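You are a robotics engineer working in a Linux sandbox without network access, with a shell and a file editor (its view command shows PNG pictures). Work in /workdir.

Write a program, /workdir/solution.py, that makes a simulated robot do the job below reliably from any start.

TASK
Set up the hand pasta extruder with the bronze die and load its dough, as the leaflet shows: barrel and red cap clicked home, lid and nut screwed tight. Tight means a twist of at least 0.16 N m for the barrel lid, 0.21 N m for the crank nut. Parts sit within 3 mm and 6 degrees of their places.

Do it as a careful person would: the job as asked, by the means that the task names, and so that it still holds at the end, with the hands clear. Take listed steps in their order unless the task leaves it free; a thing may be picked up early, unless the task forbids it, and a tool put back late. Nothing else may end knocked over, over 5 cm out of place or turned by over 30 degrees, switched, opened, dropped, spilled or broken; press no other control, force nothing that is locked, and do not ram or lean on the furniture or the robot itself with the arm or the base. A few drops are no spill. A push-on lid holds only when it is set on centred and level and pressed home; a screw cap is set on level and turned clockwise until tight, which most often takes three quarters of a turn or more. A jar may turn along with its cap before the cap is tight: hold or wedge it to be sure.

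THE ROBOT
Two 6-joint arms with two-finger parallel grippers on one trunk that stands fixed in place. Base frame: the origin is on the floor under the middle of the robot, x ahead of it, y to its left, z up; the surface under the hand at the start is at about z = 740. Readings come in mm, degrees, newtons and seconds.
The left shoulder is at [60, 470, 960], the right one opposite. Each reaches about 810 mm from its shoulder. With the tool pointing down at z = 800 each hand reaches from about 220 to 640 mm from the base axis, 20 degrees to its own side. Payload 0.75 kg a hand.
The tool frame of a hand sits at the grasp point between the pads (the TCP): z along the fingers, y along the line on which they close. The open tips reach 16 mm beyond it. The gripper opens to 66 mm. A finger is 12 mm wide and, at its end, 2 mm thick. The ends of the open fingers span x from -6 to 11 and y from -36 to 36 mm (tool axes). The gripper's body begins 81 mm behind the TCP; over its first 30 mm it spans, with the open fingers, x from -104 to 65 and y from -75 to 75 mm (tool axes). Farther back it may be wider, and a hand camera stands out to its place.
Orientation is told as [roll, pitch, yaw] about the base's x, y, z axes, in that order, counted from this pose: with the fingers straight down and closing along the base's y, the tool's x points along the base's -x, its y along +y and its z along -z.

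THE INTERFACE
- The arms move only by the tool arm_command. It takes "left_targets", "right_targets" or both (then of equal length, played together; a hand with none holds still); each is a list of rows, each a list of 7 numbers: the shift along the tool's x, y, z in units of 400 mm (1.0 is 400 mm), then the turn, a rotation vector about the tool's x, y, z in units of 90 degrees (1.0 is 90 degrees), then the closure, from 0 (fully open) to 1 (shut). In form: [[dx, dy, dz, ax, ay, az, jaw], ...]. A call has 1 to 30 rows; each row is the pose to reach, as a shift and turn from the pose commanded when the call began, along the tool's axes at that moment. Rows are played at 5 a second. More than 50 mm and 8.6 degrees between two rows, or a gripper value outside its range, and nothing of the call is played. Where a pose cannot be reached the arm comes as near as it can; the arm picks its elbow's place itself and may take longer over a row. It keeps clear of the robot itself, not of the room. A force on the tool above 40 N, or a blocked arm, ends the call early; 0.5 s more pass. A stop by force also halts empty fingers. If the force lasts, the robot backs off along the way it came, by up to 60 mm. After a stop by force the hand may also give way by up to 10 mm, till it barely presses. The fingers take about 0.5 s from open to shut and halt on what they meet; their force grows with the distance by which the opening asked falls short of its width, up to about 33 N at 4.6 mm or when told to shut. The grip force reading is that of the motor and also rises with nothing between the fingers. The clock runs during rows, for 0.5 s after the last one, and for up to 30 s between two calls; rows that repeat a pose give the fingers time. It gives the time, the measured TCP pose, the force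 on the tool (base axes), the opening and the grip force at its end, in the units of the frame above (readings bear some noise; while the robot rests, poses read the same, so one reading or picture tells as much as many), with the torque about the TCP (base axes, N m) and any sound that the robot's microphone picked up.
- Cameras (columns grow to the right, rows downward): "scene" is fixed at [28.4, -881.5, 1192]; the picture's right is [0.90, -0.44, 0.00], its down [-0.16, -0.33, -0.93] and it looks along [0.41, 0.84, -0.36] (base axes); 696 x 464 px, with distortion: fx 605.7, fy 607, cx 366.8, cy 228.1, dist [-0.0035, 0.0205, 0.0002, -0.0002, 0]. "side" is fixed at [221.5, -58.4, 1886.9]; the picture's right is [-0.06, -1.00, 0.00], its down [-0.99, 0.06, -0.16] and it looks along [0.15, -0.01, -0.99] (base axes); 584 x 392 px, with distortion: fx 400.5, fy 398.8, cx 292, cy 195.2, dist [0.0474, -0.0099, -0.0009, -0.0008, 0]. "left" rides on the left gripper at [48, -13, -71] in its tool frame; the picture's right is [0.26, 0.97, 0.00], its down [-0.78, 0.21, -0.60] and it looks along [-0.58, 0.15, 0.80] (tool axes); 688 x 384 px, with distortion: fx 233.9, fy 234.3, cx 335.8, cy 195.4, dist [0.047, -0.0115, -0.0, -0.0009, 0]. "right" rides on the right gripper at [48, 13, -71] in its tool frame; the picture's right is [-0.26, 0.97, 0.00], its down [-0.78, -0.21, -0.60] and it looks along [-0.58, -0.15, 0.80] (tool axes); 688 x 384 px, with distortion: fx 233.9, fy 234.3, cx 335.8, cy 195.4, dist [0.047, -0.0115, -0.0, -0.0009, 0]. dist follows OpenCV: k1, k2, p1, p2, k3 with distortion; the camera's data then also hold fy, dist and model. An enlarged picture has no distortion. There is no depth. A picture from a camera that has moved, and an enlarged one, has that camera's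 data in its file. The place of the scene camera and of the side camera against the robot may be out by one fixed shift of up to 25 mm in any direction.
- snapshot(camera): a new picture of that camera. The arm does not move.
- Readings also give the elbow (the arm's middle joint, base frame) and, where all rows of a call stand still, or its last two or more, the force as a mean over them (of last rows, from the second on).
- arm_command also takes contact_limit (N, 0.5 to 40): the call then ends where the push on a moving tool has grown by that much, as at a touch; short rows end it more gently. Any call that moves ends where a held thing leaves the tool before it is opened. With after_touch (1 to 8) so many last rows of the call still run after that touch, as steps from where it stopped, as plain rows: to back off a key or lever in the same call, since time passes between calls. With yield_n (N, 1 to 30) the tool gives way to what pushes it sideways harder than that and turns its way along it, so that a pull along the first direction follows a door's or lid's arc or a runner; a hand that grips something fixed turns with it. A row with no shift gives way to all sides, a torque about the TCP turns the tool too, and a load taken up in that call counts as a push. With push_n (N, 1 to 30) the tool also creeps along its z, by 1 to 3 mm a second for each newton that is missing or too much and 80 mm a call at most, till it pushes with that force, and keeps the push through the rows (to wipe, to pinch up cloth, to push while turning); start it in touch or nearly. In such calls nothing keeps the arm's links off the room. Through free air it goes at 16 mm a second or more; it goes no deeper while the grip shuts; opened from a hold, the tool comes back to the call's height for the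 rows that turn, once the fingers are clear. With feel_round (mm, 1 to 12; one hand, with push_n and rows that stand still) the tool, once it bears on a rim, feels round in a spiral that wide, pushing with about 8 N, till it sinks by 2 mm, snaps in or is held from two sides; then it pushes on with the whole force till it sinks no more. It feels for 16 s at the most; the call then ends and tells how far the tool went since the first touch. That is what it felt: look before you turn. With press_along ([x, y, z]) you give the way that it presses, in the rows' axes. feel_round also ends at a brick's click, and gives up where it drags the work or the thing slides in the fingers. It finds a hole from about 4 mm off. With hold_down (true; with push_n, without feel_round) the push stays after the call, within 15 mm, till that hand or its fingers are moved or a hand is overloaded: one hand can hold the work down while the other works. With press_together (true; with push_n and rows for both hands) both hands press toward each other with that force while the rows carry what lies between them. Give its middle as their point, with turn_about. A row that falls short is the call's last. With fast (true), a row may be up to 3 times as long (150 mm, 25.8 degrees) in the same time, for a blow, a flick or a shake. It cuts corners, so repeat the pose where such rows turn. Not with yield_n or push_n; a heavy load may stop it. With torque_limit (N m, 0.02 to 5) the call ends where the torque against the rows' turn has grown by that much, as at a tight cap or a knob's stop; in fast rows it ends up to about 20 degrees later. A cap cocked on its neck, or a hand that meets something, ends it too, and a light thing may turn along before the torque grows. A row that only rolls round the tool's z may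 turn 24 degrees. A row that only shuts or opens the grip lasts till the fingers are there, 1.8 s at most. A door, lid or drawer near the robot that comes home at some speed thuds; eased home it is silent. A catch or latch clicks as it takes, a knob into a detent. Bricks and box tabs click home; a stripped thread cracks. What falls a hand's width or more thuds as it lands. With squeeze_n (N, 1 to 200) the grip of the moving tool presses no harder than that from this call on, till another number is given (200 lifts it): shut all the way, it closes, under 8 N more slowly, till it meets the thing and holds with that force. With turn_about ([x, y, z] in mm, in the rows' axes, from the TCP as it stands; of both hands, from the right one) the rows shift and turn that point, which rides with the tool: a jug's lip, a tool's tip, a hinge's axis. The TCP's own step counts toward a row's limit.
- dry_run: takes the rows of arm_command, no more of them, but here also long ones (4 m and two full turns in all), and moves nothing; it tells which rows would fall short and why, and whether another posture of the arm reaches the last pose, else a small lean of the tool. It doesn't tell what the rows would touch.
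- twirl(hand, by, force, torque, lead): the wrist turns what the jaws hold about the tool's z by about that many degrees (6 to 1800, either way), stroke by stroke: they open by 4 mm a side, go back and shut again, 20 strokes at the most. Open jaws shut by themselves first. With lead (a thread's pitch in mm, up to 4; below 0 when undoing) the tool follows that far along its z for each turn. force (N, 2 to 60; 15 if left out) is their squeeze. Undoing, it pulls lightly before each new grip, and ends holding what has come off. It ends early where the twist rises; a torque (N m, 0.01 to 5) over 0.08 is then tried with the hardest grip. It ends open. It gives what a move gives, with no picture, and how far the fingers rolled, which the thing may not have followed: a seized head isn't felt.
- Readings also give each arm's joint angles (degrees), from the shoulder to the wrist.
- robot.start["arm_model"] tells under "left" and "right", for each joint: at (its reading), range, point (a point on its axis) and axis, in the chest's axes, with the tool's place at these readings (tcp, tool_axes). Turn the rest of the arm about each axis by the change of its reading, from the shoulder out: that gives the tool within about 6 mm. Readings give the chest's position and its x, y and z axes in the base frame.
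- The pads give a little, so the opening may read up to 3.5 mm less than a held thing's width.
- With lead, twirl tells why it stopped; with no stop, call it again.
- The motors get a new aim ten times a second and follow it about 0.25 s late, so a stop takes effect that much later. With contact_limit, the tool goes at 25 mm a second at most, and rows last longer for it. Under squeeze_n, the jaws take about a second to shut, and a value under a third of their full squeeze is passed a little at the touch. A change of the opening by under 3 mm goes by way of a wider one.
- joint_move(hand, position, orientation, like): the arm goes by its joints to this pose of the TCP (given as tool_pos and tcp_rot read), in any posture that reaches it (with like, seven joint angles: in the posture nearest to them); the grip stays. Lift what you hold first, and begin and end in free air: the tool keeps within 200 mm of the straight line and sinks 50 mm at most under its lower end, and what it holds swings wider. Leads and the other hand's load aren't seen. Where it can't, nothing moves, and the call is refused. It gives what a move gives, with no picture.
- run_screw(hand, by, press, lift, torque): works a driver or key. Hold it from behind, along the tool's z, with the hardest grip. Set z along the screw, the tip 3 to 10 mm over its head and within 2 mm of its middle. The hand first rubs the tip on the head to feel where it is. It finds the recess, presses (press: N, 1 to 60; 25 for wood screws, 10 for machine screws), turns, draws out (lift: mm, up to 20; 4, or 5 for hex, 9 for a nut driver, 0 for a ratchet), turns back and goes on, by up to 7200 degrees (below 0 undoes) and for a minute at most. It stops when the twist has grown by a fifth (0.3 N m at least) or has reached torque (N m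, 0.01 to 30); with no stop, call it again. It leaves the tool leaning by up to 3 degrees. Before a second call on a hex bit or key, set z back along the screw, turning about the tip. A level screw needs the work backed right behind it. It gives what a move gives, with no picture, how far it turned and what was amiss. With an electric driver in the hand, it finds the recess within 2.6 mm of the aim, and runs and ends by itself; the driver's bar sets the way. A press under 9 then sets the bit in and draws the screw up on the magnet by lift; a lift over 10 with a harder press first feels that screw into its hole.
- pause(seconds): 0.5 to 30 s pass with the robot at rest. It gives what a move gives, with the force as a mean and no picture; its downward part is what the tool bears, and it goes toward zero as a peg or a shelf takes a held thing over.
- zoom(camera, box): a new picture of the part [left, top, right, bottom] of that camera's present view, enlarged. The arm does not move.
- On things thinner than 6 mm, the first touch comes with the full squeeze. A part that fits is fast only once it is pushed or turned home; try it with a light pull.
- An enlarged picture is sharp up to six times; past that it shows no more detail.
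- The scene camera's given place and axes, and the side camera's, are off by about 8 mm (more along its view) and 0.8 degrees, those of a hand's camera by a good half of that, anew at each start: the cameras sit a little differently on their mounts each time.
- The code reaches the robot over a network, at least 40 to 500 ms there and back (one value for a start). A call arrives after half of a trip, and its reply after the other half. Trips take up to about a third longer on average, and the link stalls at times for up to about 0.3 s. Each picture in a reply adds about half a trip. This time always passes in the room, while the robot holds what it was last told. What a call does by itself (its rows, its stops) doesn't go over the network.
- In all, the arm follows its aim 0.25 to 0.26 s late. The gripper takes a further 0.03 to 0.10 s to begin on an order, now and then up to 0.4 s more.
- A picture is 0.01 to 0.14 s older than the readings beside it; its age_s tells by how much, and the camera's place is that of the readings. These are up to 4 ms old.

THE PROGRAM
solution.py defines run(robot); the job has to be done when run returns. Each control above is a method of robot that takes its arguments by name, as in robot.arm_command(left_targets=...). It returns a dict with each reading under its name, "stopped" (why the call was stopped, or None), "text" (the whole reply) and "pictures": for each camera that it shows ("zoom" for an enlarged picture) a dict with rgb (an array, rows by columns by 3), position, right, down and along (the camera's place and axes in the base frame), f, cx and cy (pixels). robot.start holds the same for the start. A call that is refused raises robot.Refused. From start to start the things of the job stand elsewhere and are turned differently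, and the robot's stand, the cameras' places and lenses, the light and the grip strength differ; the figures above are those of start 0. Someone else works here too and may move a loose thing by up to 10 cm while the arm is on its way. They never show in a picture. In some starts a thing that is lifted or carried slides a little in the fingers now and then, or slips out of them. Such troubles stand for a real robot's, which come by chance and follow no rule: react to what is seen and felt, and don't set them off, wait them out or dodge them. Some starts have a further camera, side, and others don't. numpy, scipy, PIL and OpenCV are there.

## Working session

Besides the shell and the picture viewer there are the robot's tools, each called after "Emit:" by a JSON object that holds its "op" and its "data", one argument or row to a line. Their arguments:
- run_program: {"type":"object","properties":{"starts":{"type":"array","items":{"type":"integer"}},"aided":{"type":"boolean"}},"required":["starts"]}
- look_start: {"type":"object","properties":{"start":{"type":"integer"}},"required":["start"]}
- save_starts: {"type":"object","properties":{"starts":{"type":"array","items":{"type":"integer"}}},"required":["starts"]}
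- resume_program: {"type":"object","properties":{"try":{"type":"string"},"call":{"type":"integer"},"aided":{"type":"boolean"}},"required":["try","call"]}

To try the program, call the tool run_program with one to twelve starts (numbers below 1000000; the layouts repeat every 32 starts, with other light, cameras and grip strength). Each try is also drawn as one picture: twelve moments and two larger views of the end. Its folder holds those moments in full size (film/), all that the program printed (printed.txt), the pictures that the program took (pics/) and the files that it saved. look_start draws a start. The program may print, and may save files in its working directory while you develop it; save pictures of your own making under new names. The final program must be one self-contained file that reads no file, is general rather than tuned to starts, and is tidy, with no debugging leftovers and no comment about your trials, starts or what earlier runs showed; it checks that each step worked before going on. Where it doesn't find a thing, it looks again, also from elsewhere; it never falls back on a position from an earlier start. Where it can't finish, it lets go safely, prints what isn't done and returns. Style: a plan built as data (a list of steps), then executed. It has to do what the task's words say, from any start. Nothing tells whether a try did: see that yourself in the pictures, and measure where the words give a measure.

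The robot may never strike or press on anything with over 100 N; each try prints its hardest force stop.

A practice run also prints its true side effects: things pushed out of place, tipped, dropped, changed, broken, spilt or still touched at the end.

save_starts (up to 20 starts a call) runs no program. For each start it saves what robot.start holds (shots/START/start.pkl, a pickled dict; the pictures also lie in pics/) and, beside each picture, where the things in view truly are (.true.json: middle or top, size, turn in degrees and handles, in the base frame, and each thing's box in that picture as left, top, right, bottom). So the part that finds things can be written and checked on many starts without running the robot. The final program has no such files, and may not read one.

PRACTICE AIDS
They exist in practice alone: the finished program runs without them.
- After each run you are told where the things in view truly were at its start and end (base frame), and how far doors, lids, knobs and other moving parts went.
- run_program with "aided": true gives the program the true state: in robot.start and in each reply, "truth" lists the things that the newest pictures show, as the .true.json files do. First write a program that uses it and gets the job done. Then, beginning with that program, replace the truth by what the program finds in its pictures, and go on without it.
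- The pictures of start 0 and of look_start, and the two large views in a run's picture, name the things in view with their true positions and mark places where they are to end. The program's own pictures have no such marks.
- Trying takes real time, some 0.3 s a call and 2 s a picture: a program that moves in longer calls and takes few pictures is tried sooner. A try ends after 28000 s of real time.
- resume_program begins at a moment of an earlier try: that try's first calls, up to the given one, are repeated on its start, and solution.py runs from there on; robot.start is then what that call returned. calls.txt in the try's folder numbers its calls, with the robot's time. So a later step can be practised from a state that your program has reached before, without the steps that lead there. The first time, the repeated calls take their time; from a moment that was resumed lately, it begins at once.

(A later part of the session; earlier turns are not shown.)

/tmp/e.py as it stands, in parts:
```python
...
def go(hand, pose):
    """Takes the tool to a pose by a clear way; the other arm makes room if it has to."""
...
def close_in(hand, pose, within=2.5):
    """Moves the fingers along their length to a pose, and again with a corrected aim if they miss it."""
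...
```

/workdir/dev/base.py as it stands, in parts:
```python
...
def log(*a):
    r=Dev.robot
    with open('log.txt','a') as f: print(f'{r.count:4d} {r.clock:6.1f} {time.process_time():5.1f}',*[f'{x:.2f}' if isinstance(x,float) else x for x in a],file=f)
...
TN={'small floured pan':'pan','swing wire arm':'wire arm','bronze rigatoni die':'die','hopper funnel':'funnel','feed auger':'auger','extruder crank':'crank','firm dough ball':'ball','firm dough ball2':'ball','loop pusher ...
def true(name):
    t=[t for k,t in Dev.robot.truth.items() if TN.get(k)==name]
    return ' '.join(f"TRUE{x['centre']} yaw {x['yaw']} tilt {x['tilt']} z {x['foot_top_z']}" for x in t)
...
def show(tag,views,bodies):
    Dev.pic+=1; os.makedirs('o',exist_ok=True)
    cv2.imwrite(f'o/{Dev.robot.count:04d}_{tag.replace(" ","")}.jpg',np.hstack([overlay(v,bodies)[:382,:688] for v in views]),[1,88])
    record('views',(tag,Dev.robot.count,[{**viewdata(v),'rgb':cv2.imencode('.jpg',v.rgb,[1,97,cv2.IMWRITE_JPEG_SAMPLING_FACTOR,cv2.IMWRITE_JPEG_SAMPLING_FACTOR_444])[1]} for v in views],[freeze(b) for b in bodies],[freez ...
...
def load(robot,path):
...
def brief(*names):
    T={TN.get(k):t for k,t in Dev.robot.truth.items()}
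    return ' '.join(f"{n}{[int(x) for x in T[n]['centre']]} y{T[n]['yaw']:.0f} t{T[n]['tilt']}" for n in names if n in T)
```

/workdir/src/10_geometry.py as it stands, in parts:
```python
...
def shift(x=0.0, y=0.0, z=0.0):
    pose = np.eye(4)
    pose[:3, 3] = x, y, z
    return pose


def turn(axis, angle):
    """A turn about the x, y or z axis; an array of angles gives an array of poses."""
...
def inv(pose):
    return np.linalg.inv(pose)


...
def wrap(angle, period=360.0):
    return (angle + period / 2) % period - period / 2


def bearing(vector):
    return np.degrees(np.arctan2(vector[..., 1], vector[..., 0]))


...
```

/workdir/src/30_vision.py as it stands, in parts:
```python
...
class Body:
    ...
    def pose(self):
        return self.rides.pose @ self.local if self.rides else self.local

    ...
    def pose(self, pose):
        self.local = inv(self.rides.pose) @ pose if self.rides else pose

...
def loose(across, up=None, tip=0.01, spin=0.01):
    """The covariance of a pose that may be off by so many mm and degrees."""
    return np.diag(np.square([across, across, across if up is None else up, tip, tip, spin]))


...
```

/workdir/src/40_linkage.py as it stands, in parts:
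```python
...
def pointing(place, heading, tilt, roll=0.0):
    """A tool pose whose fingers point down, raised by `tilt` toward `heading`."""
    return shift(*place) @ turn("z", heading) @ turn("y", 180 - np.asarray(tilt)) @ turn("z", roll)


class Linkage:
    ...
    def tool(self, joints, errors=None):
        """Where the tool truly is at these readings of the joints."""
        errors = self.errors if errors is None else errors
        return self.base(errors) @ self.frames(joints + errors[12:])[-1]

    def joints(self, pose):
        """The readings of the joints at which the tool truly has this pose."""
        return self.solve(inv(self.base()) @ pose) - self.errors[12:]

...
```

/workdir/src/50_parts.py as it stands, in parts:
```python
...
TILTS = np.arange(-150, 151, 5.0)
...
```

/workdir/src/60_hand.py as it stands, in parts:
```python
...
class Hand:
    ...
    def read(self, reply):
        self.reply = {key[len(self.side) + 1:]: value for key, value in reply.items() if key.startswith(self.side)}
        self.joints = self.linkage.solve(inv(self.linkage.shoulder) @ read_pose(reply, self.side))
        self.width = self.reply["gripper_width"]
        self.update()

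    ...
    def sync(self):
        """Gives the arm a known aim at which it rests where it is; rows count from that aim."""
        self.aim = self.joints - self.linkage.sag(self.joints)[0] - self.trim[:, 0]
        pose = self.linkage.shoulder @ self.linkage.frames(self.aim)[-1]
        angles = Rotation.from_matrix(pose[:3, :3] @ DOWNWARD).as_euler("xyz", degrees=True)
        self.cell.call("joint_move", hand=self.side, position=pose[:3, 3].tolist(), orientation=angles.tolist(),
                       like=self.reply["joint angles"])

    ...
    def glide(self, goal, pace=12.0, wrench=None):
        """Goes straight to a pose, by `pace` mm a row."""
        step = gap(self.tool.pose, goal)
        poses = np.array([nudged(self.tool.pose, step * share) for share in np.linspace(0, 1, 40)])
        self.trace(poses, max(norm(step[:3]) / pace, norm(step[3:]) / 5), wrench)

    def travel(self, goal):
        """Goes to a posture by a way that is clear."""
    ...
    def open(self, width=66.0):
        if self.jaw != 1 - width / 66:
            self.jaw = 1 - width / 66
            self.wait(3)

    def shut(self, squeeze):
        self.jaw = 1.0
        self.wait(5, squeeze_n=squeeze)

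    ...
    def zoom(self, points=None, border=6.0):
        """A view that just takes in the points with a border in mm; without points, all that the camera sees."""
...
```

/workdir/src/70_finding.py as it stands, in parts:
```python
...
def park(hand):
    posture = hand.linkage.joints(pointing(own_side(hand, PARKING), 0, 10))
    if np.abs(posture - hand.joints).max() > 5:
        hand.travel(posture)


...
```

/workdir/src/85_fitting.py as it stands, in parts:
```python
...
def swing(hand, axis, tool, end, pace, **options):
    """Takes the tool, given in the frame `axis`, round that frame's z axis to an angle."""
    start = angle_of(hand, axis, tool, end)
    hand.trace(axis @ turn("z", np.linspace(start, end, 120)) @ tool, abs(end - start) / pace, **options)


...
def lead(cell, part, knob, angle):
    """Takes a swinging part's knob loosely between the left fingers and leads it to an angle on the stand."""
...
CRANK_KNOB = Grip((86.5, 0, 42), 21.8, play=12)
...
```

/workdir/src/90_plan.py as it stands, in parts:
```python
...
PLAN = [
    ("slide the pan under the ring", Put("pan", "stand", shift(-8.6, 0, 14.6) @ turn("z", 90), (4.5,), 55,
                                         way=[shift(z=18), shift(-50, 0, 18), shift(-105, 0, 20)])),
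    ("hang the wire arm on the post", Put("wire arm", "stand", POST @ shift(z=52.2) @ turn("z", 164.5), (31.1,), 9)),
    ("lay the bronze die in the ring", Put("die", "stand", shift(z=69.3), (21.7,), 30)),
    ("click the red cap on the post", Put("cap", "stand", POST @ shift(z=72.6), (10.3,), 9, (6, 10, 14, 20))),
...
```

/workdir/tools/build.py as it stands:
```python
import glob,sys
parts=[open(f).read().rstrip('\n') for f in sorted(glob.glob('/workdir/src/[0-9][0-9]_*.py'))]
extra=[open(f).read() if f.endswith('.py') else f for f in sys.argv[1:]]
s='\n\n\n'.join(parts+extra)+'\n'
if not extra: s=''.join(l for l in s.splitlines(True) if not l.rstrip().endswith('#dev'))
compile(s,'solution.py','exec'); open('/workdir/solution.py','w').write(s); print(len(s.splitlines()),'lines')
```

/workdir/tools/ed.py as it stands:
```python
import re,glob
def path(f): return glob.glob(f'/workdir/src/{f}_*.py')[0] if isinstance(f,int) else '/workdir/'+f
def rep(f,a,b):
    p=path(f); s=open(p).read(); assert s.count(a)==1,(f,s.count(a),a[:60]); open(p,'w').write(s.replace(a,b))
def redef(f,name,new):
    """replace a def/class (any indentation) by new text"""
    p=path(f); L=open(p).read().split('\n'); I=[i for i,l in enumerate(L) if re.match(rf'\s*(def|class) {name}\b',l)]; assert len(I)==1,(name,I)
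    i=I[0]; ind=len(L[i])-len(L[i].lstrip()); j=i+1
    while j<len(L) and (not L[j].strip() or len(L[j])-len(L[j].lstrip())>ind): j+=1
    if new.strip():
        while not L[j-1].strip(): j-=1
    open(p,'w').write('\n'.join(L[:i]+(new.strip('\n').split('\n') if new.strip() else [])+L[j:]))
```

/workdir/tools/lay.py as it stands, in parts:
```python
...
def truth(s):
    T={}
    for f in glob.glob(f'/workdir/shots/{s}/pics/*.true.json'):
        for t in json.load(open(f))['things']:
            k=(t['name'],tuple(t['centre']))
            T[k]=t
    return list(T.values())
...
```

```bash
cd /workdir && for r in 018 019 020 021; do echo == $r; tools/lg $r | grep -v measure | cut -c1-200 | wc -l; done; tools/lg 021 | grep -v measure | cut -c1-200 | head -40; tools/lg 020 | grep -v measure | cut -c1-180 | tail -32
```

```text
== 018
62
== 019
45
== 020
25
== 021
64
 207 457.6 2.2 take lid left tilt 45.00 moved [1.7 1.2 0.9 0 0 0 ] support 0.95
 208 461.4 2.2 at grip [0 -1 -0.5 -0.1 -0.1 -0.4]
 209 463.2 2.2 shut 57.30 32.70 [-0.1 -0.7 -0.9 0.1 -0.1 -0.4]
 211 466.2 2.3 hold [0 0.2 -0.6 0.5 0.4 0 ] support 0.88 w 57.30
 217 483.8 4.1 gauge lid [-0.2 0.7 -0.5 0.1 -0.9 0 ] auger [0 0.2 -0.3 -0.1 0.1 0.9] barrel [0 0 0 -0.4 -0.1 0.2] sup [0.88, 0.87, 0.99, 0.74] off [-0.8 0.2 66.3 0.8 -0.6 -0.4]
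 218 487.8 4.3 peck 55 44.86 [1.2 0.2 0 -0.2 0 0.2] offset [0 0 0.]
 220 487.8 4.9 gauge lid [0 -0.5 -0.1 0.2 -0.1 0 ] auger [0 0.2 -0.2 0.1 0 -0.7] barrel [0 0 0 0.1 0.1 0 ] sup [0.88, 0.9, 0.94, 0.68] off [0.7 -0.1 44.8 -0.1 -0.2 0.2]
 221 492.2 5 peck 29.50 18.62 [-1.3 0.7 0 0.4 0.1 -0.3] offset [-0.6 -0.1 0 ]
 223 492.2 5.7 gauge lid [-0.1 -0.6 -0.8 -0.6 0.1 0 ] auger [-0.4 -0.1 -0.8 0.2 0.2 1.9] barrel [-0.1 0 -0.1 0.3 0.1 -0.3] sup [0.84, 0.83, 0.88, 0.67] off [-1.6 0.9 17.9 -0.6 0.1 0 ]
 224 496 5.9 peck 9 -0.03 [-0.4 0.3 0 0 0.2 0 ] offset [0 -0.5 0 ]
 225 497.8 5.9 down [-0.3 0.2 0 -0.1 0.1 0.3]
 226 502.2 5.9 arc -60 60
 227 507.2 5.9 end 0 [-1 -0.4 -0.1 0.1 -0.2 -0.2] T [-0.04, 0.07, -0.14] F [2.4, -1.9, 0.5] w 57.10
 228 507.2 6 [471, -1, 979] yaw 119 tilt 0 z [964, 994] [470, 0, 925] yaw 133 tilt 0 z [831, 1020]
 230 514 6 back [-0.1 -0.1 0.1 0 -0.2 -0.2] T [0.06, -0.01, 0.02] F [3.6, -7.5, 0.5] w 65.90
 233 523.5 6 end 60.2472358050204 [0.4 1.2 1.4 -0.2 0.2 0.2] T [0.13, 0.08, -0.07] F [6.3, -1.4, 3.3] w 56.90
 234 523.5 6 [472, -2, 978] yaw -1 tilt 1 z [963, 993] [471, -1, 925] yaw 133 tilt 1 z [831, 1020]
 236 530.1 6 back [-0.3 1.3 2.8 0 -0.2 0 ] T [-0.06, -0.07, -0.01] F [-5.1, 6.6, -2.1] w 65.90
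 239 539.5 6.1 end 180.08299314164015 [0.2 0.6 3.3 -0.2 0 0 ] T [-0.07, 0.09, 0.01] F [-6.8, 6, -0.2] w 58.00
 240 539.5 6.1 [472, -2, 977] yaw -121 tilt 1 z [962, 992] [471, -1, 925] yaw 133 tilt 0 z [831, 1020]
 242 546.2 6.1 back [-0.3 1 4.1 -0.1 -0.1 0 ] T [-0.1, -0.02, -0.02] F [-4.4, 7.9, -2.2] w 65.90
 245 555.8 6.1 end 300.10233300023793 [0.6 0.4 5.7 -0.6 -0.1 0.2] T [-0.02, 0.09, -0.06] F [2.4, 0, 3.2] w 57.10
 246 555.8 6.1 [472, -2, 976] yaw 119 tilt 1 z [960, 991] [471, -1, 925] yaw 133 tilt 1 z [831, 1020]
 248 562.6 6.2 back [0.5 -0.2 0.8 -0.1 -0.2 -0.2] T [0.07, 0.02, 0] F [3.6, -6.6, 1] w 65.90
 251 572.1 6.2 end 419.8758610331694 [-0.5 0.6 1 -0.3 0.1 0.1] T [0.02, 0.16, -0.1] F [3.2, -1.2, 1.5] w 57.10
 252 572.1 6.2 [471, -1, 975] yaw 0 tilt 1 z [960, 990] [470, -1, 925] yaw 133 tilt 0 z [831, 1020]
 254 579.1 6.2 back [0.7 0.3 -0.9 0.1 -0.1 0 ] T [0.03, -0.01, -0.02] F [-0.1, -1.6, -0.6] w 65.90
 257 588.7 6.2 end 539.7466395317516 [-0.5 0.7 -0.7 0.2 0 0 ] T [-0.15, -0.12, -0.04] F [-4.7, 3.3, -3.7] w 58.00
 258 588.7 6.3 [471, -1, 974] yaw -120 tilt 0 z [959, 989] [470, 0, 925] yaw 133 tilt 0 z [831, 1020]
 260 595.2 6.3 back [-0.1 -0.2 0.2 0 0 -0.2] T [0.08, 0.04, 0.02] F [4.1, -6.3, 0.5] w 65.90
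 263 604.6 6.3 end 659.776517971561 [1 1.5 -1.6 0.2 0.1 0.1] T [-0.06, -0.03, -0.04] F [-2.8, 1.1, -1.7] w 57.50
 264 604.6 6.3 [472, -1, 973] yaw 121 tilt 0 z [958, 988] [471, -1, 925] yaw 133 tilt 1 z [831, 1020]
 266 611.2 6.3 back [-0.1 1.1 2.9 0.1 -0.2 -0.1] T [0.02, 0, 0.01] F [-4, 4.7, -1.6] w 65.90
 269 620.8 6.4 end 779.671852149354 [0.5 1 3.6 -0.4 0 0.2] T [0.16, 0.09, -0.08] F [6, -1.5, 3.8] w 57.30
 270 620.8 6.4 [472, -2, 972] yaw 1 tilt 1 z [957, 987] [471, -1, 925] yaw 133 tilt 0 z [831, 1020]
 272 627.5 6.4 back [0.2 -0.9 2.8 -0.3 -0.4 -0.5] T [0.06, -0.02, 0.02] F [3.3, -4.8, 1.4] w 65.90
 276 644.9 6.4 end 899.481848592955 [0.4 1 3.7 -0.5 0.1 0.2] T [0.21, 0.22, -0.07] F [7, -1.4, 4.7] w 58.00
 277 644.9 6.4 [472, -2, 971] yaw -120 tilt 1 z [956, 986] [471, -1, 925] yaw 133 tilt 0 z [831, 1020]
 279 651.6 6.5 back [0 1.4 4 -0.1 -0.1 0.3] T [-0.08, -0.06, 0.05] F [-4.3, 7.3, -2] w 65.90
 282 663.7 6.5 TEXT joint_move 
 358 814.3 1 up 3 [-0.5 0.1 0 0.1 0 -0.1] dq [-0.02, 0.09, 0.39, -0.03, -0.24, 0.1] F [1.8, -2.7, 0.1] w 56.90 [471, -1, 971] yaw 180 tilt 0 z [955, 986]
 360 816.8 1 up 6 [-1.1 0.3 0.2 0.4 0.3 -0.1] dq [-0.06, 0.29, 0.4, 0.02, -0.05, 0.02] F [-2, -0.3, -3.3] w 56.90 [471, -1, 971] yaw 180 tilt 0 z [956, 986]
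 362 819.6 1.1 up 9 [-2 0.9 0.5 0.8 0.7 -0.2] dq [-0.03, 0.45, 0.43, -0.35, 0.31, 0.41] F [0.9, -1.1, -4.1] w 56.90 [470, 0, 971] yaw 180 tilt 0 z [956, 986]
 364 822.5 1.1 up 12 [-2.6 1.4 0.6 1.1 0.8 -0.1] dq [-0.12, 0.56, 0.66, 0.14, 0.24, -0.05] F [1, 0.4, -3.6] w 56.90 [469, 0, 971] yaw -180 tilt 1 z [955, 986]
 366 825.9 1.1 up 15 [-3 2.1 0.6 1.2 1.2 -0.3] dq [0, 0.72, 0.84, -0.56, 0.25, 0.59] F [-1.5, 0, -4.8] w 56.90 [469, 1, 971] yaw 180 tilt 1 z [955, 987]
 368 829.4 1.2 up 18 [-4.1 2.2 0.9 1.6 1.3 -0.2] dq [-0.19, 0.86, 0.96, 0.15, 0.37, -0.09] F [-1.3, 1.3, -5.4] w 56.90 [468, 1, 971] yaw -180 tilt 1 z [955, 987]
 370 833.3 1.2 up 21 [-4.6 2.8 1.1 1.7 1.6 -0.3] dq [-0.09, 0.98, 1.17, -0.41, 0.38, 0.48] F [2, -2.3, -6.9] w 56.90 [467, 2, 971] yaw -180 tilt 2 z [955, 987]
 372 837.7 1.2 up 25 [-6.3 3.2 2 2.4 1.9 -0.2] dq [-0.34, 1.12, 1.22, 0.44, 0.84, -0.41] F [-0.9, 1.9, -7] w 56.90 [465, 2, 972] yaw -180 tilt 2 z [956, 989]
 374 842.5 1.3 up 30 [-3.6 1.4 8.6 1.8 1.6 -0.3] dq [-0.14, 1.34, 0.84, -0.24, 0.35, 0.32] F [3.3, -4.3, -4] w 56.90 [468, 0, 979] yaw -180 tilt 1 z [963, 994]
 376 845.2 1.3 down [2.2 -1.2 5.1 -0.6 -0.5 0 ] dq [0.13, -0.21, -0.27, -0.3, -0.19, 0.25] F [2, -2.1, 2.1] w 56.70 [474, -2, 976] yaw -179 tilt 2 z [959, 992]
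 378 848 1.3 press 4 [1.7 -0.7 4.5 -0.5 -0.5 0 ] dq [0.11, -0.27, -0.12, -0.22, -0.19, 0.23] F [1.1, -1.6, 1.8] w 56.70 [473, -2, 975] yaw -179 tilt 1 z [959, 991]
 380 850.9 1.4 press 8 [-0.5 0.3 3.3 0.1 0 0.1] dq [-0.06, -0.34, -0.16, 0.36, 0.71, -0.38] F [-5.8, 6.2, -0.2] w 56.70 [471, -1, 974] yaw -179 tilt 0 z [959, 989]
 382 854 1.4 press 12 [-0.9 0.5 -0.1 0.3 0 0 ] dq [-0.11, -0.17, 0.2, 0.55, 0.28, -0.49] F [1.5, 1.1, 0.5] w 56.70 [471, 0, 970] yaw -179 tilt 0 z [955, 985]
 384 857.2 1.4 press 16 [-0.4 0.5 -0.3 0.3 0.1 -0.2] dq [0.02, -0.03, -0.07, -0.1, 0.57, 0.29] F [-2.3, 2.9, -0.2] w 56.70 [471, -1, 970] yaw -179 tilt 0 z [955, 986]
 386 860.7 1.5 press 20 [-3.4 2.1 0.2 0.5 0 -0.2] dq [-0.17, -0.64, 0.81, 0.47, 0.39, -0.2] F [-3.6, 3.7, -1.1] w 56.70 [468, 1, 971] yaw -179 tilt 1 z [955, 987]
 388 863.2 1.5 tip 2 [2.3 2.2 0 -1 1.1 -0.6] dq [-0.14, -0.01, -0.05, 0.21, 0.26, 0.47] F [1.1, -0.1, 2.1] w 56.70 [474, 2, 971] yaw -179 tilt 2 z [955, 987]
 390 865.4 1.5 tip 3 [3.1 2.8 0.2 -1.6 1.2 -1.1] dq [-0.28, -0.11, 0.21, 0.15, -0.22, 1.17] F [0, -0.7, -0.3] w 56.70 [475, 2, 971] yaw -179 tilt 2 z [955, 988]
 392 867.7 1.6 tip 4 [4.3 3.7 0.4 -2 1.6 -1.5] dq [-0.4, -0.07, 0.03, 0.54, -0.05, 1.31] F [0.1, -0.9, -0.6] w 56.70 [477, 3, 971] yaw -180 tilt 3 z [954, 988]
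 394 870.2 1.6 tip 5 [6 4.4 1.1 -2.8 2 -1.4] dq [-0.53, -0.11, 0.05, 0.98, -0.38, 0.84] F [2.2, -3.3, 0] w 56.70 [478, 4, 972] yaw -180 tilt 3 z [954, 989]
 396 872.8 1.6 tip 6 [7.2 5.7 1.1 -3.6 2.8 -1.5] dq [-0.51, -0.14, 0.06, 0.5, -0.36, 1.33] F [1, -2.3, 0.7] w 56.70 [480, 5, 972] yaw -180 tilt 4 z [954, 990]
 398 874.9 1.7 tip 3 [4.9 3.6 1.4 -2.5 2.1 -0.2] dq [0.07, -0.08, -0.04, -0.77, 0.01, 0.65] F [1.3, -1.1, -0.1] w 56.70 [477, 3, 972] yaw -178 tilt 3 z [955, 989]
 400 877.5 1.7 tip 0 [0.2 -1.2 1.5 -0.4 0 0.1] dq [-0.01, -0.08, 0, -0.25, -0.13, -0.07] F [0.9, -0.9, -0.1] w 56.70 [472, -2, 972] yaw -178 tilt 1 z [957, 988]
 402 880 1.7 press 8 [-2.8 1.2 0 0.3 0.5 -0.2] dq [-0.05, -0.39, 0.38, -0.39, 0.66, 0.26] F [-3.2, 2.8, -1.5] w 56.70 [469, 0, 971] yaw -178 tilt 1 z [956, 986]
 404 883.3 1.8 press 16 [-1.2 0.4 -0.9 0.1 0.3 -0.1] dq [0.01, -0.1, 0.19, -0.4, 0.35, 0.29] F [-0.2, -0.1, 1.5] w 56.70 [471, -1, 970] yaw -178 tilt 0 z [955, 985]
 404 883.3 1.8 END
```

```bash
cd /workdir && tools/lg 021 | grep -v measure | cut -c1-200 | sed -n 40,50p; for r in 018 019; do echo == $r;  tools/lg $r | grep -v measure | cut -c1-170 | tail -16; done
```

```text
 282 663.7 6.5 TEXT joint_move 
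 282 663.7 6.5 stop 1073.8636416422712 [-1 1.3 -1.4 0.4 0.1 0 ] T [-0.2, 0.04, -0.11] F [1.1, 0.2, -0.2] w 57.30
 283 665.5 6.5 proof [0.5 0.8 -1.5 0.1 0.1 0.3] T [-0.21, 0.26, -0.21] F [0.5, 0.6, 0.3] w 57.30
 284 667.3 6.5 proof [1.1 0.8 -1.6 0 0.1 0.5] T [-0.02, 0.16, 0.06] F [1.2, -0.6, 0] w 57.30
 285 669.1 6.5 proof [0.9 0.9 -1.6 0 0.2 0.6] T [0.08, 0.08, 0.3] F [-0.4, -1.9, 1.1] w 57.30
 286 670.9 6.5 proof [0.7 1.1 -1.4 0 0.3 0.3] T [0.02, 0.17, 0.07] F [1.1, -1.2, 0.5] w 57.30
 287 670.9 6.6 [473, 0, 970] yaw 179 tilt 0 z [955, 986] [471, 0, 925] yaw 133 tilt 1 z [831, 1020]
 289 675.9 6.6 back [1 -0.1 0.6 0 -0.3 -0.2] T [0, -0.02, -0.04] F [0.1, 1.7, 0] w 65.90
 293 689.7 6.6 stop 1154.2817999805968 [1.4 -1 0.2 -0.3 0.2 0 ] T [-0.07, 0.07, -0.07] F [0.8, -0.1, 0.3] w 58.00
 294 691.5 6.6 proof [1.4 -0.5 0.1 -0.5 0.2 0.8] T [-0.07, -0.17, 0.59] F [0.6, -3, -0.2] w 58.00
 297 695.8 6.8 VERIFY lid [-0.4 0.8 0.7 0 0.6 0 ] 0.85 [471, 1, 970] yaw 178 tilt 1 z [955, 986]
== 018
 278 776.8 2 turn 50 [0.6 0.3 5.4 -0.4 -0.3 0.1] dq [0.05, -0.52, 0.03, 0.11, 0.13, -0.09] T [0.01, 0.02, 0.16] F [-1.7, 0.1, 1.4] w 22.50
 279 779 2 turn 40 [0.5 -0.2 6.6 -0.4 -0.4 0.1] dq [-0.05, -0.48, -0.2, 0.22, 0.35, -0.11] T [0.14, 0.05, 0.03] F [0.8, -1.3, 4] w 22.10
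 281 781.5 2.1 Traceback (most recent call last):
 File "solution.py", line 1517, in run
 try: experiment(robot)
 ~~~~~~~~~~^^^^^^^
 File "solution.py", line 1533, in experiment
 hand.follow(hand.linkage.joints(goal@turn('z',a+(b-a)*paced((a-b)/4))@tool)); a=b
 ~~~~~~~~~~~^^^^^^^^^^^^^^^^^^^^^^^^^^^^^^^^^^^^^^^^^^^^^^^^^^^^^^^^^^^^^^^^^
 File "solution.py", line 974, in follow
 self.send(np.vstack([aims, rests[-1]]))
 ~~~~~~~~~^^^^^^^^^^^^^^^^^^^^^^^^^^^^^^
 File "solution.py", line 950, in send
 raise Trouble(f"the {self.side} arm was stopped ({reply['stopped']})")

 281 781.5 2.1 END
== 019
 372 828.4 1.7 [474, 0, 971] yaw 177 tilt 1 z [955, 986] [472, -27, 892] yaw -92 tilt 1 z [817, 968] [481, 6, 785] yaw -90 tilt 0 z [740, 831]
 373 830.5 1.7 turn -9 [2.1 1.2 0 -0.9 1 1.6] dq [0.27, -0.04, 0.17, -0.34, -0.21, -1.62] T [-0.23, 0.16, 1.02] F [0, -1.2, -1.7] w 56.70
 374 830.5 1.8 [474, 0, 971] yaw 177 tilt 1 z [955, 986] [472, -27, 892] yaw -92 tilt 1 z [817, 968] [481, 6, 785] yaw -90 tilt 0 z [740, 831]
 375 832.6 1.8 turn -10 [1.9 1.2 0.2 -0.9 1 1.6] dq [0.26, -0.07, 0.21, -0.35, -0.19, -1.63] T [-0.21, 0.09, 1] F [-0.9, -1.1, -0.3] w 56.70
 376 832.6 1.8 [473, 1, 970] yaw 177 tilt 1 z [955, 986] [472, -27, 892] yaw -92 tilt 1 z [817, 968] [481, 6, 785] yaw -90 tilt 0 z [740, 831]
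 377 834.8 1.8 turn -11 [2.1 1 0.1 -1.1 1.2 1.8] dq [0.28, -0.02, 0.17, -0.47, -0.22, -1.81] T [0.03, 0.26, 1.17] F [0.5, -2.7, 0.6] w 56.90
 378 834.8 1.8 [473, 1, 970] yaw 177 tilt 1 z [955, 986] [472, -27, 892] yaw -92 tilt 1 z [817, 968] [481, 6, 785] yaw -90 tilt 0 z [740, 831]
 379 836.9 1.8 turn -12 [2 1 0.3 -1 1.2 1.7] dq [0.29, -0.02, 0.09, -0.5, -0.08, -1.69] T [-0.05, 0.28, 1.04] F [-0.8, -1.4, -1.1] w 57.10
 380 836.9 1.8 [473, 1, 971] yaw 177 tilt 1 z [955, 986] [471, -27, 892] yaw -92 tilt 1 z [817, 968] [481, 6, 785] yaw -90 tilt 0 z [740, 831]
 381 839 1.8 turn -13 [2 0.6 0.2 -0.7 1.1 1.2] dq [0.3, 0.11, -0.17, -0.55, 0.24, -1.11] T [0.01, 0.2, 0.94] F [0.3, -2.5, -2.3] w 57.30
 382 839 1.9 [473, 1, 971] yaw 177 tilt 1 z [955, 986] [471, -27, 892] yaw -92 tilt 1 z [817, 968] [481, 6, 785] yaw -90 tilt 0 z [740, 831]
 383 841.2 1.9 turn -14 [1.7 0.6 0.3 -0.9 0.8 1.1] dq [0.27, -0.05, 0.22, -0.85, -0.25, -0.66] T [-0.15, 0.11, 0.85] F [-0.6, -0.3, -1.1] w 57.50
 384 841.2 1.9 [473, 1, 971] yaw 177 tilt 1 z [955, 986] [471, -27, 893] yaw -92 tilt 1 z [817, 968] [481, 6, 785] yaw -90 tilt 0 z [740, 831]
 385 843.1 1.9 turn -15 [2 0.5 0.3 -0.8 0.8 1.1] dq [0.27, 0.01, 0.11, -0.8, -0.19, -0.7] T [-0.24, 0.17, 0.5] F [-0.2, 1.2, 0.6] w 57.50
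 386 843.1 1.9 [472, 1, 970] yaw 177 tilt 1 z [955, 986] [471, -26, 893] yaw -92 tilt 1 z [817, 968] [481, 6, 785] yaw -90 tilt 0 z [740, 831]
 386 843.1 1.9 END
```

```bash
cd /workdir && cat > dev/e7.py <<'E'
def experiment(robot):
    cell=load(robot,'/workdir/runs/021_start0/ck/297.pkl'); L,R=cell.hands
    for h in cell.hands: h.sync()
    def Y(n): return [t for k,t in robot.truth.items() if TN.get(k)==n][0]['yaw']
    PLAN[10][1](cell); park(L); park(R)
    nut=cell['nut']; grip=nut.kind.grips[0]; R.grip=grip
    ax=cell['stand'].pose@shift(z=91+162); yaw=wrap(bearing((inv(ax)@cell['auger'].pose)[:,0])+45,90)-45
    t=pointing((0,0,0),0,85)@shift(-2,0,-9)
    go(L,ax@turn('z',yaw)@t@shift(z=-70)); L.open(25); close_in(L,ax@turn('z',yaw)@t,1.5); L.shut(200); log('square',L.width); swing(L,ax,t,-88,4)
    axis=cell['stand'].pose@shift(z=274.1); tool=grip.poses[TILTS==60,0][0]
    R.travel(R.linkage.joints(axis@turn('z',65)@tool@shift(z=-70))); R.open(grip.opening); close_in(R,axis@turn('z',65)@tool)
    robot.zoom(camera='scene',box=[0,0,696,464]); last=Y('nut')-Y('auger'); total=0; log('rel0',last,true('nut'))
    for stroke in range(32):
        R.open(grip.opening); swing(R,axis@shift(z=-total/360-1.5),tool,110,7); R.shut(200)
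        swing(R,axis@shift(z=-total/360-1.5),tool,20,7)
        robot.zoom(camera='scene',box=[0,0,696,464]); now=Y('nut')-Y('auger'); d=wrap(last-now); total+=d; last=now
        log(stroke,d,total,f"aug {Y('auger')} Tz {R.reply['torque'][2]} {L.reply['torque'][2]}",L.width,brief('nut'))
        if d<30: break
    log(true('nut'),true('auger'))
    R.open(grip.opening); robot.zoom(camera='scene',box=[0,0,696,464])
E
python3 tools/build.py dev/base.py dev/e7.py
```

```text
1925 lines
```

Emit:
{"op": "resume_program", "data": {
  "try": "021_start0",
  "call": 297,
  "aided": true
}}

```text
start 0: the program ran to its end; ended at 720 s after 10 calls; force stops 0; side effects: hp nut is still touched; picture: runs/032_start0/film.png
truly, at the start (base frame, mm): small floured pan middle [315.0, 118.0, 750.0], turned -175.0 degrees; swing wire arm middle [401.0, 437.0, 751.0], turned 90.0 degrees; bronze rigatoni die middle [390.0, -184.0, 751.0], turned -165.0 degrees; hopper funnel middle [523.0, 204.0, 758.0], turned -82.0 degrees; feed auger middle [610.0, -134.0, 834.0], turned 101.0 degrees; extruder crank middle [293.0, -325.0, 751.0], turned -83.0 degrees; firm dough ball middle [590.0, 276.0, 754.0], turned -146.0 degrees; firm dough ball middle [431.0, 226.0, 754.0], turned -3.0 degrees; loop pusher middle [449.0, 318.0, 786.0], turned 86.0 degrees; post cap middle [273.0, -41.0, 748.0], turned -165.0 degrees; extruder barrel middle [562.0, -469.0, 815.0], turned 85.0 degrees; barrel lid middle [629.0, 41.0, 755.0], turned 176.0 degrees; crank nut middle [389.0, -353.0, 749.0], turned -50.0 degrees; steel spaghetti die middle [306.0, -115.0, 751.0], turned -90.0 degrees; extruder stand middle [481.0, 6.0, 785.0], turned -90.0 degrees; dough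 board middle [521.0, 315.0, 744.0], turned -90.0 degrees
truly, at the end (base frame, mm): small floured pan middle [315.0, 118.0, 750.0], turned -175.0 degrees; swing wire arm middle [410.0, 118.0, 801.0], turned 165.0 degrees; hopper funnel middle [468.0, -63.0, 932.0], turned -169.0 degrees; feed auger middle [470.0, 0.0, 925.0], turned 133.0 degrees; extruder crank middle [293.0, -325.0, 751.0], turned -83.0 degrees; firm dough ball middle [590.0, 276.0, 754.0], turned -146.0 degrees; firm dough ball middle [431.0, 226.0, 754.0], turned -3.0 degrees; loop pusher middle [449.0, 318.0, 786.0], turned 86.0 degrees; post cap middle [471.0, 88.0, 821.0], turned -142.0 degrees; extruder barrel middle [470.0, -27.0, 892.0], turned -91.0 degrees; barrel lid middle [470.0, 0.0, 971.0], turned -163.0 degrees; crank nut middle [389.0, -353.0, 798.0], turned -50.0 degrees; drying block middle [531.0, -275.0, 750.0], turned -90.0 degrees; steel spaghetti die middle [306.0, -115.0, 751.0], turned -90.0 degrees; extruder stand middle [481.0, 6.0, 785.0], turned -90.0 degrees; leaflet middle [776.0, -16.0, 873.0], turned -91.0 degrees
numpy.linalg.LinAlgError: Singular matrix
```

```bash
cd /workdir && tools/lg 032 | cut -d' ' -f5- | cut -c1-220 
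```

```text
TEXT joint_move 
fetch nut 2.30
sight nut [-0.7 1.9 0.8 0 0 0 ] 0.89 65.70
take nut right tilt 30.00 moved [-0.7 1.9 0.8 0 0 0 ]
close in [0 0.3 -0.2]
Traceback (most recent call last):
1896, in run


1909, in experiment


1567, in __call__


1576, in offer
= fetch(self.cell, part, self.goal, self.way)

1512, in fetch
*move[2:]):

1460, in take


1472, in check_hold
hand.grip.width - 8 or not sight(hand, part, IN_HAND):

1305, in sight
doubt(part, *play)}, (8, 5, 3, 1.5, 0.8)[play[0] < 5:])

500, in fit
inv(free[body])

50, in inv


669, in inv
signature=signature)
163, in _raise_linalgerror_singular



END
```

```bash
cd /workdir && python3 - <<'E'
exec(open('tools/ed.py').read())
rep(30,'tip, tip, spin]))','tip, tip, spin], dtype=float))')
E
python3 tools/build.py dev/base.py dev/e7.py
```

```text
1925 lines
```

Emit:
{"op": "resume_program", "data": {
  "try": "021_start0",
  "call": 297,
  "aided": true
}}

```text
start 0: the program ran to its end; ended at 773 s after 29 calls; force stops 0; side effects: hp lid is still touched; picture: runs/033_start0/film.png
truly, at the start (base frame, mm): small floured pan middle [315.0, 118.0, 750.0], turned -175.0 degrees; swing wire arm middle [401.0, 437.0, 751.0], turned 90.0 degrees; bronze rigatoni die middle [390.0, -184.0, 751.0], turned -165.0 degrees; hopper funnel middle [523.0, 204.0, 758.0], turned -82.0 degrees; feed auger middle [610.0, -134.0, 834.0], turned 101.0 degrees; extruder crank middle [293.0, -325.0, 751.0], turned -83.0 degrees; firm dough ball middle [590.0, 276.0, 754.0], turned -146.0 degrees; firm dough ball middle [431.0, 226.0, 754.0], turned -3.0 degrees; loop pusher middle [449.0, 318.0, 786.0], turned 86.0 degrees; post cap middle [273.0, -41.0, 748.0], turned -165.0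 degrees; extruder barrel middle [562.0, -469.0, 815.0], turned 85.0 degrees; barrel lid middle [629.0, 41.0, 755.0], turned 176.0 degrees; crank nut middle [389.0, -353.0, 749.0], turned -50.0 degrees; steel spaghetti die middle [306.0, -115.0, 751.0], turned -90.0 degrees; extruder stand middle [481.0, 6.0, 785.0], turned -90.0 degrees; dough board middle [521.0, 315.0, 744.0], turned -90.0 degrees
truly, at the end (base frame, mm): small floured pan middle [315.0, 118.0, 750.0], turned -175.0 degrees; swing wire arm middle [410.0, 118.0, 801.0], turned 165.0 degrees; hopper funnel middle [469.0, -64.0, 932.0], turned -169.0 degrees; feed auger middle [471.0, 1.0, 925.0], turned 133.0 degrees; extruder crank middle [293.0, -325.0, 751.0], turned -83.0 degrees; firm dough ball middle [590.0, 276.0, 754.0], turned -146.0 degrees; firm dough ball middle [431.0, 226.0, 754.0], turned -3.0 degrees; loop pusher middle [449.0, 318.0, 786.0], turned 86.0 degrees; post cap middle [471.0, 88.0, 821.0], turned -142.0 degrees; extruder barrel middle [470.0, -27.0, 892.0], turned -91.0 degrees; barrel lid middle [470.0, -1.0, 971.0], turned -163.0 degrees; crank nut middle [470.0, 0.0, 1023.0], turned -122.0 degrees; extruder stand middle [481.0, 6.0, 785.0], turned -90.0 degrees; steel spaghetti die middle [306.0, -115.0, 751.0], turned -90.0 degrees; leaflet middle [776.0, -16.0, 873.0], turned -91.0 degrees; drying block middle [531.0, -275.0, 750.0], turned -90.0 degrees
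<run_path>.Trouble: the left arm does not reach
```

```bash
cd /workdir && tools/lg 033 | cut -d' ' -f5- | cut -c1-220 
```

```text
TEXT joint_move 
fetch nut 2.30
sight nut [-0.6 1.9 0.7 0 0 0 ] 0.89 65.70
take nut right tilt 30.00 moved [-0.6 1.9 0.7 0 0 0 ]
close in [-0.1 0.8 0.7]
sight nut [0.1 0.6 -0.1 0.6 -0.1 0 ] 0.96 26.70
sight nut [-0.1 -0.1 -0.1 0.1 0.2 0 ] 0.90 26.70
measure nut [-0.9 -1 0 -0.5 0.2 0 ] sup 0.91 lean 0.45
peck 5.30 -0.53 [0.4 -0.8 0 0.1 -0.3 0.2] offset [0 0 0.]
down [0.4 -0.9 -0.5 0.1 -0.3 0.2]
measure nut [0 0.8 -0.2 -0.5 -0.7 0.5] sup 0.91 lean 0.50
VERIFY nut [0.1 -0.4 -0.4 -0.1 -0.7 0 ] 0.91 nut[470, 1, 1023] y-122 t0
close in [0.1 0.1 -0.2]
square 22.30
Traceback (most recent call last):
1896, in run


1913, in experiment
L.shut(200); log('square',L.width); swing(L,ax,t,-88,4)

1674, in swing
np.linspace(start, end, 120)) @ tool, abs(end - start) / pace, **options)

1007, in trace
arm does not reach")
does not reach

END
```

```bash
cd /workdir && sed -i 's/91+162/91+164.5/; s/shift(-2,0,-9)/shift(-2,0,-12)/; s/(0,0,0),0,85/(0,0,0),0,90/; s/; swing(L,ax,t,-88,4)//; s/tool,20,7/tool,40,7/; s/range(32)/range(40)/; s/turn(.z.,65)/turn("z",80)/g' dev/e7.py && python3 tools/build.py dev/base.py dev/e7.py
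```

```text
1925 lines
```

Emit:
{"op": "resume_program", "data": {
  "try": "021_start0",
  "call": 297,
  "aided": true
}}

```text
start 0: the program ran to its end; ended at 772 s after 29 calls; force stops 0; side effects: none; picture: runs/034_start0/film.png
truly, at the start (base frame, mm): small floured pan middle [315.0, 118.0, 750.0], turned -175.0 degrees; swing wire arm middle [401.0, 437.0, 751.0], turned 90.0 degrees; bronze rigatoni die middle [390.0, -184.0, 751.0], turned -165.0 degrees; hopper funnel middle [523.0, 204.0, 758.0], turned -82.0 degrees; feed auger middle [610.0, -134.0, 834.0], turned 101.0 degrees; extruder crank middle [293.0, -325.0, 751.0], turned -83.0 degrees; firm dough ball middle [590.0, 276.0, 754.0], turned -146.0 degrees; firm dough ball middle [431.0, 226.0, 754.0], turned -3.0 degrees; loop pusher middle [449.0, 318.0, 786.0], turned 86.0 degrees; post cap middle [273.0, -41.0, 748.0], turned -165.0 degrees; extruder barrel middle [562.0, -469.0, 815.0], turned 85.0 degrees; barrel lid middle [629.0, 41.0, 755.0], turned 176.0 degrees; crank nut middle [389.0, -353.0, 749.0], turned -50.0 degrees; steel spaghetti die middle [306.0, -115.0, 751.0], turned -90.0 degrees; extruder stand middle [481.0, 6.0, 785.0], turned -90.0 degrees; dough board middle [521.0, 315.0, 744.0], turned -90.0 degrees
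truly, at the end (base frame, mm): small floured pan middle [315.0, 118.0, 750.0], turned -175.0 degrees; swing wire arm middle [410.0, 118.0, 801.0], turned 165.0 degrees; hopper funnel middle [469.0, -64.0, 932.0], turned -169.0 degrees; feed auger middle [471.0, 1.0, 925.0], turned 133.0 degrees; extruder crank middle [293.0, -325.0, 751.0], turned -83.0 degrees; firm dough ball middle [590.0, 276.0, 754.0], turned -146.0 degrees; firm dough ball middle [431.0, 226.0, 754.0], turned -3.0 degrees; loop pusher middle [449.0, 318.0, 786.0], turned 86.0 degrees; post cap middle [471.0, 88.0, 821.0], turned -142.0 degrees; extruder barrel middle [470.0, -27.0, 892.0], turned -91.0 degrees; barrel lid middle [470.0, 0.0, 971.0], turned -163.0 degrees; crank nut middle [471.0, 1.0, 1023.0], turned -123.0 degrees; extruder stand middle [481.0, 6.0, 785.0], turned -90.0 degrees; steel spaghetti die middle [306.0, -115.0, 751.0], turned -90.0 degrees; leaflet middle [776.0, -16.0, 873.0], turned -91.0 degrees; drying block middle [531.0, -275.0, 750.0], turned -90.0 degrees
<run_path>.Stopped: stopped in row 14 (left hand): the arm was blocked (hand on something outside); the commanded pose is now the measured one
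```

```bash
cd /workdir && tools/lg 034 | cut -d' ' -f5- | cut -c1-220 | tail -n +13
```

```text
TEXT arm_command left joints allow a turn about the tool's z of: [350, 0] | stops so far: 1 | stopped in row 14 (left hand): the arm was blocked (hand on something outside); the commanded pose is now the measured one
TEXT joint_move stops so far: 1
Traceback (most recent call last):
1896, in run


1913, in experiment
L.shut(200); log('square',L.width)

1427, in close_in
8)

1016, in glide
pace, norm(step[3:]) / 5), wrench)

1010, in trace
for joint in path.T]).T, wrench, **options)

984, in follow


962, in send

14 (left hand): the arm was blocked (hand on something outside); the commanded pose is now the measured one

END
```

```bash
cd /workdir && sed -i 's/91+164.5/91+164/; s/(0,0,0),0,90/(0,0,0),0,80/' dev/e7.py && python3 tools/build.py dev/base.py dev/e7.py
```

```text
1925 lines
```

Emit:
{"op": "resume_program", "data": {
  "try": "021_start0",
  "call": 297,
  "aided": true
}}

```text
start 0: the program ran to its end; ended at 1247 s after 199 calls; force stops 0; side effects: hp auger is still touched; picture: runs/035_start0/film.png
truly, at the start (base frame, mm): small floured pan middle [315.0, 118.0, 750.0], turned -175.0 degrees; swing wire arm middle [401.0, 437.0, 751.0], turned 90.0 degrees; bronze rigatoni die middle [390.0, -184.0, 751.0], turned -165.0 degrees; hopper funnel middle [523.0, 204.0, 758.0], turned -82.0 degrees; feed auger middle [610.0, -134.0, 834.0], turned 101.0 degrees; extruder crank middle [293.0, -325.0, 751.0], turned -83.0 degrees; firm dough ball middle [590.0, 276.0, 754.0], turned -146.0 degrees; firm dough ball middle [431.0, 226.0, 754.0], turned -3.0 degrees; loop pusher middle [449.0, 318.0, 786.0], turned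 86.0 degrees; post cap middle [273.0, -41.0, 748.0], turned -165.0 degrees; extruder barrel middle [562.0, -469.0, 815.0], turned 85.0 degrees; barrel lid middle [629.0, 41.0, 755.0], turned 176.0 degrees; crank nut middle [389.0, -353.0, 749.0], turned -50.0 degrees; steel spaghetti die middle [306.0, -115.0, 751.0], turned -90.0 degrees; extruder stand middle [481.0, 6.0, 785.0], turned -90.0 degrees; dough board middle [521.0, 315.0, 744.0], turned -90.0 degrees
truly, at the end (base frame, mm): small floured pan middle [315.0, 118.0, 750.0], turned -175.0 degrees; swing wire arm middle [410.0, 118.0, 801.0], turned 165.0 degrees; hopper funnel middle [469.0, -64.0, 932.0], turned -169.0 degrees; feed auger middle [471.0, -1.0, 925.0], turned 85.0 degrees; extruder crank middle [293.0, -325.0, 751.0], turned -83.0 degrees; firm dough ball middle [590.0, 276.0, 754.0], turned -146.0 degrees; firm dough ball middle [431.0, 226.0, 754.0], turned -3.0 degrees; loop pusher middle [449.0, 318.0, 786.0], turned 86.0 degrees; post cap middle [471.0, 88.0, 821.0], turned -142.0 degrees; extruder barrel middle [470.0, -27.0, 892.0], turned -91.0 degrees; barrel lid middle [469.0, -1.0, 971.0], turned -163.0 degrees; crank nut middle [470.0, -2.0, 1017.0], turned -171.0 degrees; extruder stand middle [481.0, 6.0, 785.0], turned -90.0 degrees; steel spaghetti die middle [306.0, -115.0, 751.0], turned -90.0 degrees; leaflet middle [776.0, -16.0, 873.0], turned -91.0 degrees; drying block middle [531.0, -275.0, 750.0], turned -90.0 degrees
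```

```bash
cd /workdir && tools/lg 035 | cut -d' ' -f5- | cut -c1-220 | tail -n +13
```

```text
measure nut [0.1 0.3 -0.3 -0.5 -0.7 0.6] sup 0.91 lean 0.41
VERIFY nut [0.1 -0.3 -0.3 -0.3 -0.6 0 ] 0.91 nut[470, 0, 1023] y-123 t0
close in [-0.3 -0.3 0.4]
square 8.60
close in [-0.6 2.1 1.5]
close in [-0.1 -0.3 -1.1]
rel0 -256.00 [470, 0, 1023] yaw -123 tilt 0 z [1014, 1032]
0 70.00 70.00 aug 133 Tz 0.01 0 8.60 nut[471, 1, 1023] y167 t0
1 70.00 140.00 aug 133 Tz -0.01 0.06 8.60 nut[471, 1, 1022] y97 t0
2 70.00 210.00 aug 133 Tz 0.01 0.03 8.60 nut[471, 1, 1022] y27 t0
3 69.00 279.00 aug 133 Tz -0.01 0.04 8.60 nut[471, 1, 1022] y-42 t0
4 69.00 348.00 aug 133 Tz 0.11 -0.01 8.60 nut[471, 1, 1022] y-111 t0
5 69.00 417.00 aug 133 Tz 0.03 0.05 8.60 nut[471, 1, 1022] y180 t0
6 70.00 487.00 aug 133 Tz 0.03 -0.02 8.60 nut[471, 1, 1022] y110 t0
7 69.00 556.00 aug 133 Tz 0 -0.01 8.60 nut[470, 0, 1021] y41 t0
8 70.00 626.00 aug 133 Tz 0.05 0.04 8.60 nut[471, 1, 1021] y-29 t0
9 70.00 696.00 aug 133 Tz -0.01 0.03 8.60 nut[471, 1, 1021] y-99 t0
10 69.00 765.00 aug 133 Tz 0.1 -0.03 8.60 nut[471, 1, 1021] y-168 t0
11 70.00 835.00 aug 133 Tz 0.02 0.04 8.60 nut[471, 1, 1021] y122 t0
12 69.00 904.00 aug 133 Tz 0.03 -0.06 8.60 nut[470, 0, 1020] y53 t0
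13 70.00 974.00 aug 133 Tz 0.08 -0.03 8.60 nut[471, 1, 1021] y-17 t0
14 69.00 1043.00 aug 133 Tz 0 0.03 8.60 nut[471, 1, 1020] y-86 t0
15 70.00 1113.00 aug 133 Tz -0.1 0.04 8.60 nut[471, 1, 1020] y-156 t0
16 69.00 1182.00 aug 133 Tz -0.06 0.08 8.60 nut[471, 1, 1019] y135 t0
17 69.00 1251.00 aug 133 Tz -0.03 -0.03 8.60 nut[471, 1, 1019] y66 t0
18 70.00 1321.00 aug 133 Tz 0.04 -0.01 8.60 nut[471, 1, 1020] y-4 t0
19 70.00 1391.00 aug 133 Tz -0.05 0.06 8.60 nut[471, 1, 1019] y-74 t0
20 69.00 1460.00 aug 132 Tz 0.08 -0.03 8.60 nut[470, 0, 1020] y-144 t0
21 70.00 1530.00 aug 132 Tz 0.03 0.01 8.60 nut[470, 0, 1019] y146 t0
22 70.00 1600.00 aug 132 Tz 0.04 -0.01 8.60 nut[470, 0, 1019] y76 t0
23 71.00 1671.00 aug 133 Tz -0.1 0.06 8.60 nut[471, 1, 1018] y6 t0
24 68.00 1739.00 aug 132 Tz 0.02 0.01 8.60 nut[471, 1, 1019] y-63 t0
25 70.00 1809.00 aug 133 Tz 0.03 0.01 8.60 nut[471, 0, 1018] y-132 t0
26 70.00 1879.00 aug 133 Tz -0.06 0 8.60 nut[471, 0, 1018] y158 t0
27 69.00 1948.00 aug 133 Tz 0.06 -0.06 8.60 nut[471, 0, 1018] y89 t0
28 70.00 2018.00 aug 133 Tz 0.01 -0.01 8.60 nut[471, 0, 1018] y19 t0
29 70.00 2088.00 aug 133 Tz -0.01 0 8.60 nut[471, 0, 1017] y-51 t0
30 68.00 2156.00 aug 131 Tz 0.07 -0.03 8.80 nut[471, 1, 1017] y-121 t0
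31 4.00 2160.00 aug 85 Tz -0.16 0.08 12.40 nut[469, -2, 1017] y-171 t1
[469, -2, 1017] yaw -171 tilt 1 z [1008, 1026] [470, -1, 925] yaw 85 tilt 1 z [831, 1020]
END
```

```bash
cd /workdir && cat > dev/e7.py <<'E'
def experiment(robot):
    cell=load(robot,'/workdir/runs/021_start0/ck/297.pkl'); L,R=cell.hands
    for h in cell.hands: h.sync()
    def Y(n): return [t for k,t in robot.truth.items() if TN.get(k)==n][0]['yaw']
    S=dict(last=None,total=0)
    def acc(*tag):
        robot.zoom(camera='scene',box=[0,0,696,464]); now=Y('nut')-Y('auger')
        if S['last'] is not None: S['total']+=wrap(S['last']-now)
        S['last']=now; log(*tag,f"T {S['total']:.0f} aug {Y('auger')} Tz {R.reply['torque'][2]} F {L.reply['contact_force'][0]}",L.tool.pose[:3,3]-S.get('l0',L.tool.pose[:3,3]),R.width,brief('nut','crank'))
    PLAN[9][1](cell); PLAN[10][1](cell); acc('on')
    nut=cell['nut']; grip=nut.kind.grips[0]; R.grip=grip
    lead(cell,cell['crank'],CRANK_KNOB,92); S['l0']=L.tool.pose[:3,3].copy(); acc('led')
    axis=cell['stand'].pose@shift(z=274.1); tool=grip.poses[TILTS==60,0][0]
    R.travel(R.linkage.joints(axis@turn("z",60)@tool@shift(z=-70))); R.open(grip.opening); close_in(R,axis@turn("z",60)@tool)
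    fine=0
    for stroke in range(40):
        ax=axis@shift(z=-min(6,S['total']/360)-1.5)
        R.open(grip.opening); swing(R,ax,tool,108,7); R.shut(200); dz=R.tool.pose[2,3]-(ax@tool)[2,3]
        if S['total']<1900:
            swing(R,ax,tool,5,7); acc(stroke,dz)
            continue
        a=108; fine+=1
        while a>10:
            d=(L.tool.pose[:3,3]-S['l0'])[0]
            a-=14 if d<2 and S['total']<2135 else 5
            R.glide(ax@turn('z',a)@tool); acc(stroke,a)
            if d>13: break
        show('n',[R.zoom(nut.points,15)],[])
        if fine>=5: break
    R.open(grip.opening); acc('open'); swing(R,ax,tool,40,7); R.shut(200)
    for a in range(44,100,4): R.glide(ax@turn('z',a)@tool); acc('undo',a)
    R.open(grip.opening); acc('open')
E
python3 tools/build.py dev/base.py dev/e7.py
```

```text
1937 lines
```

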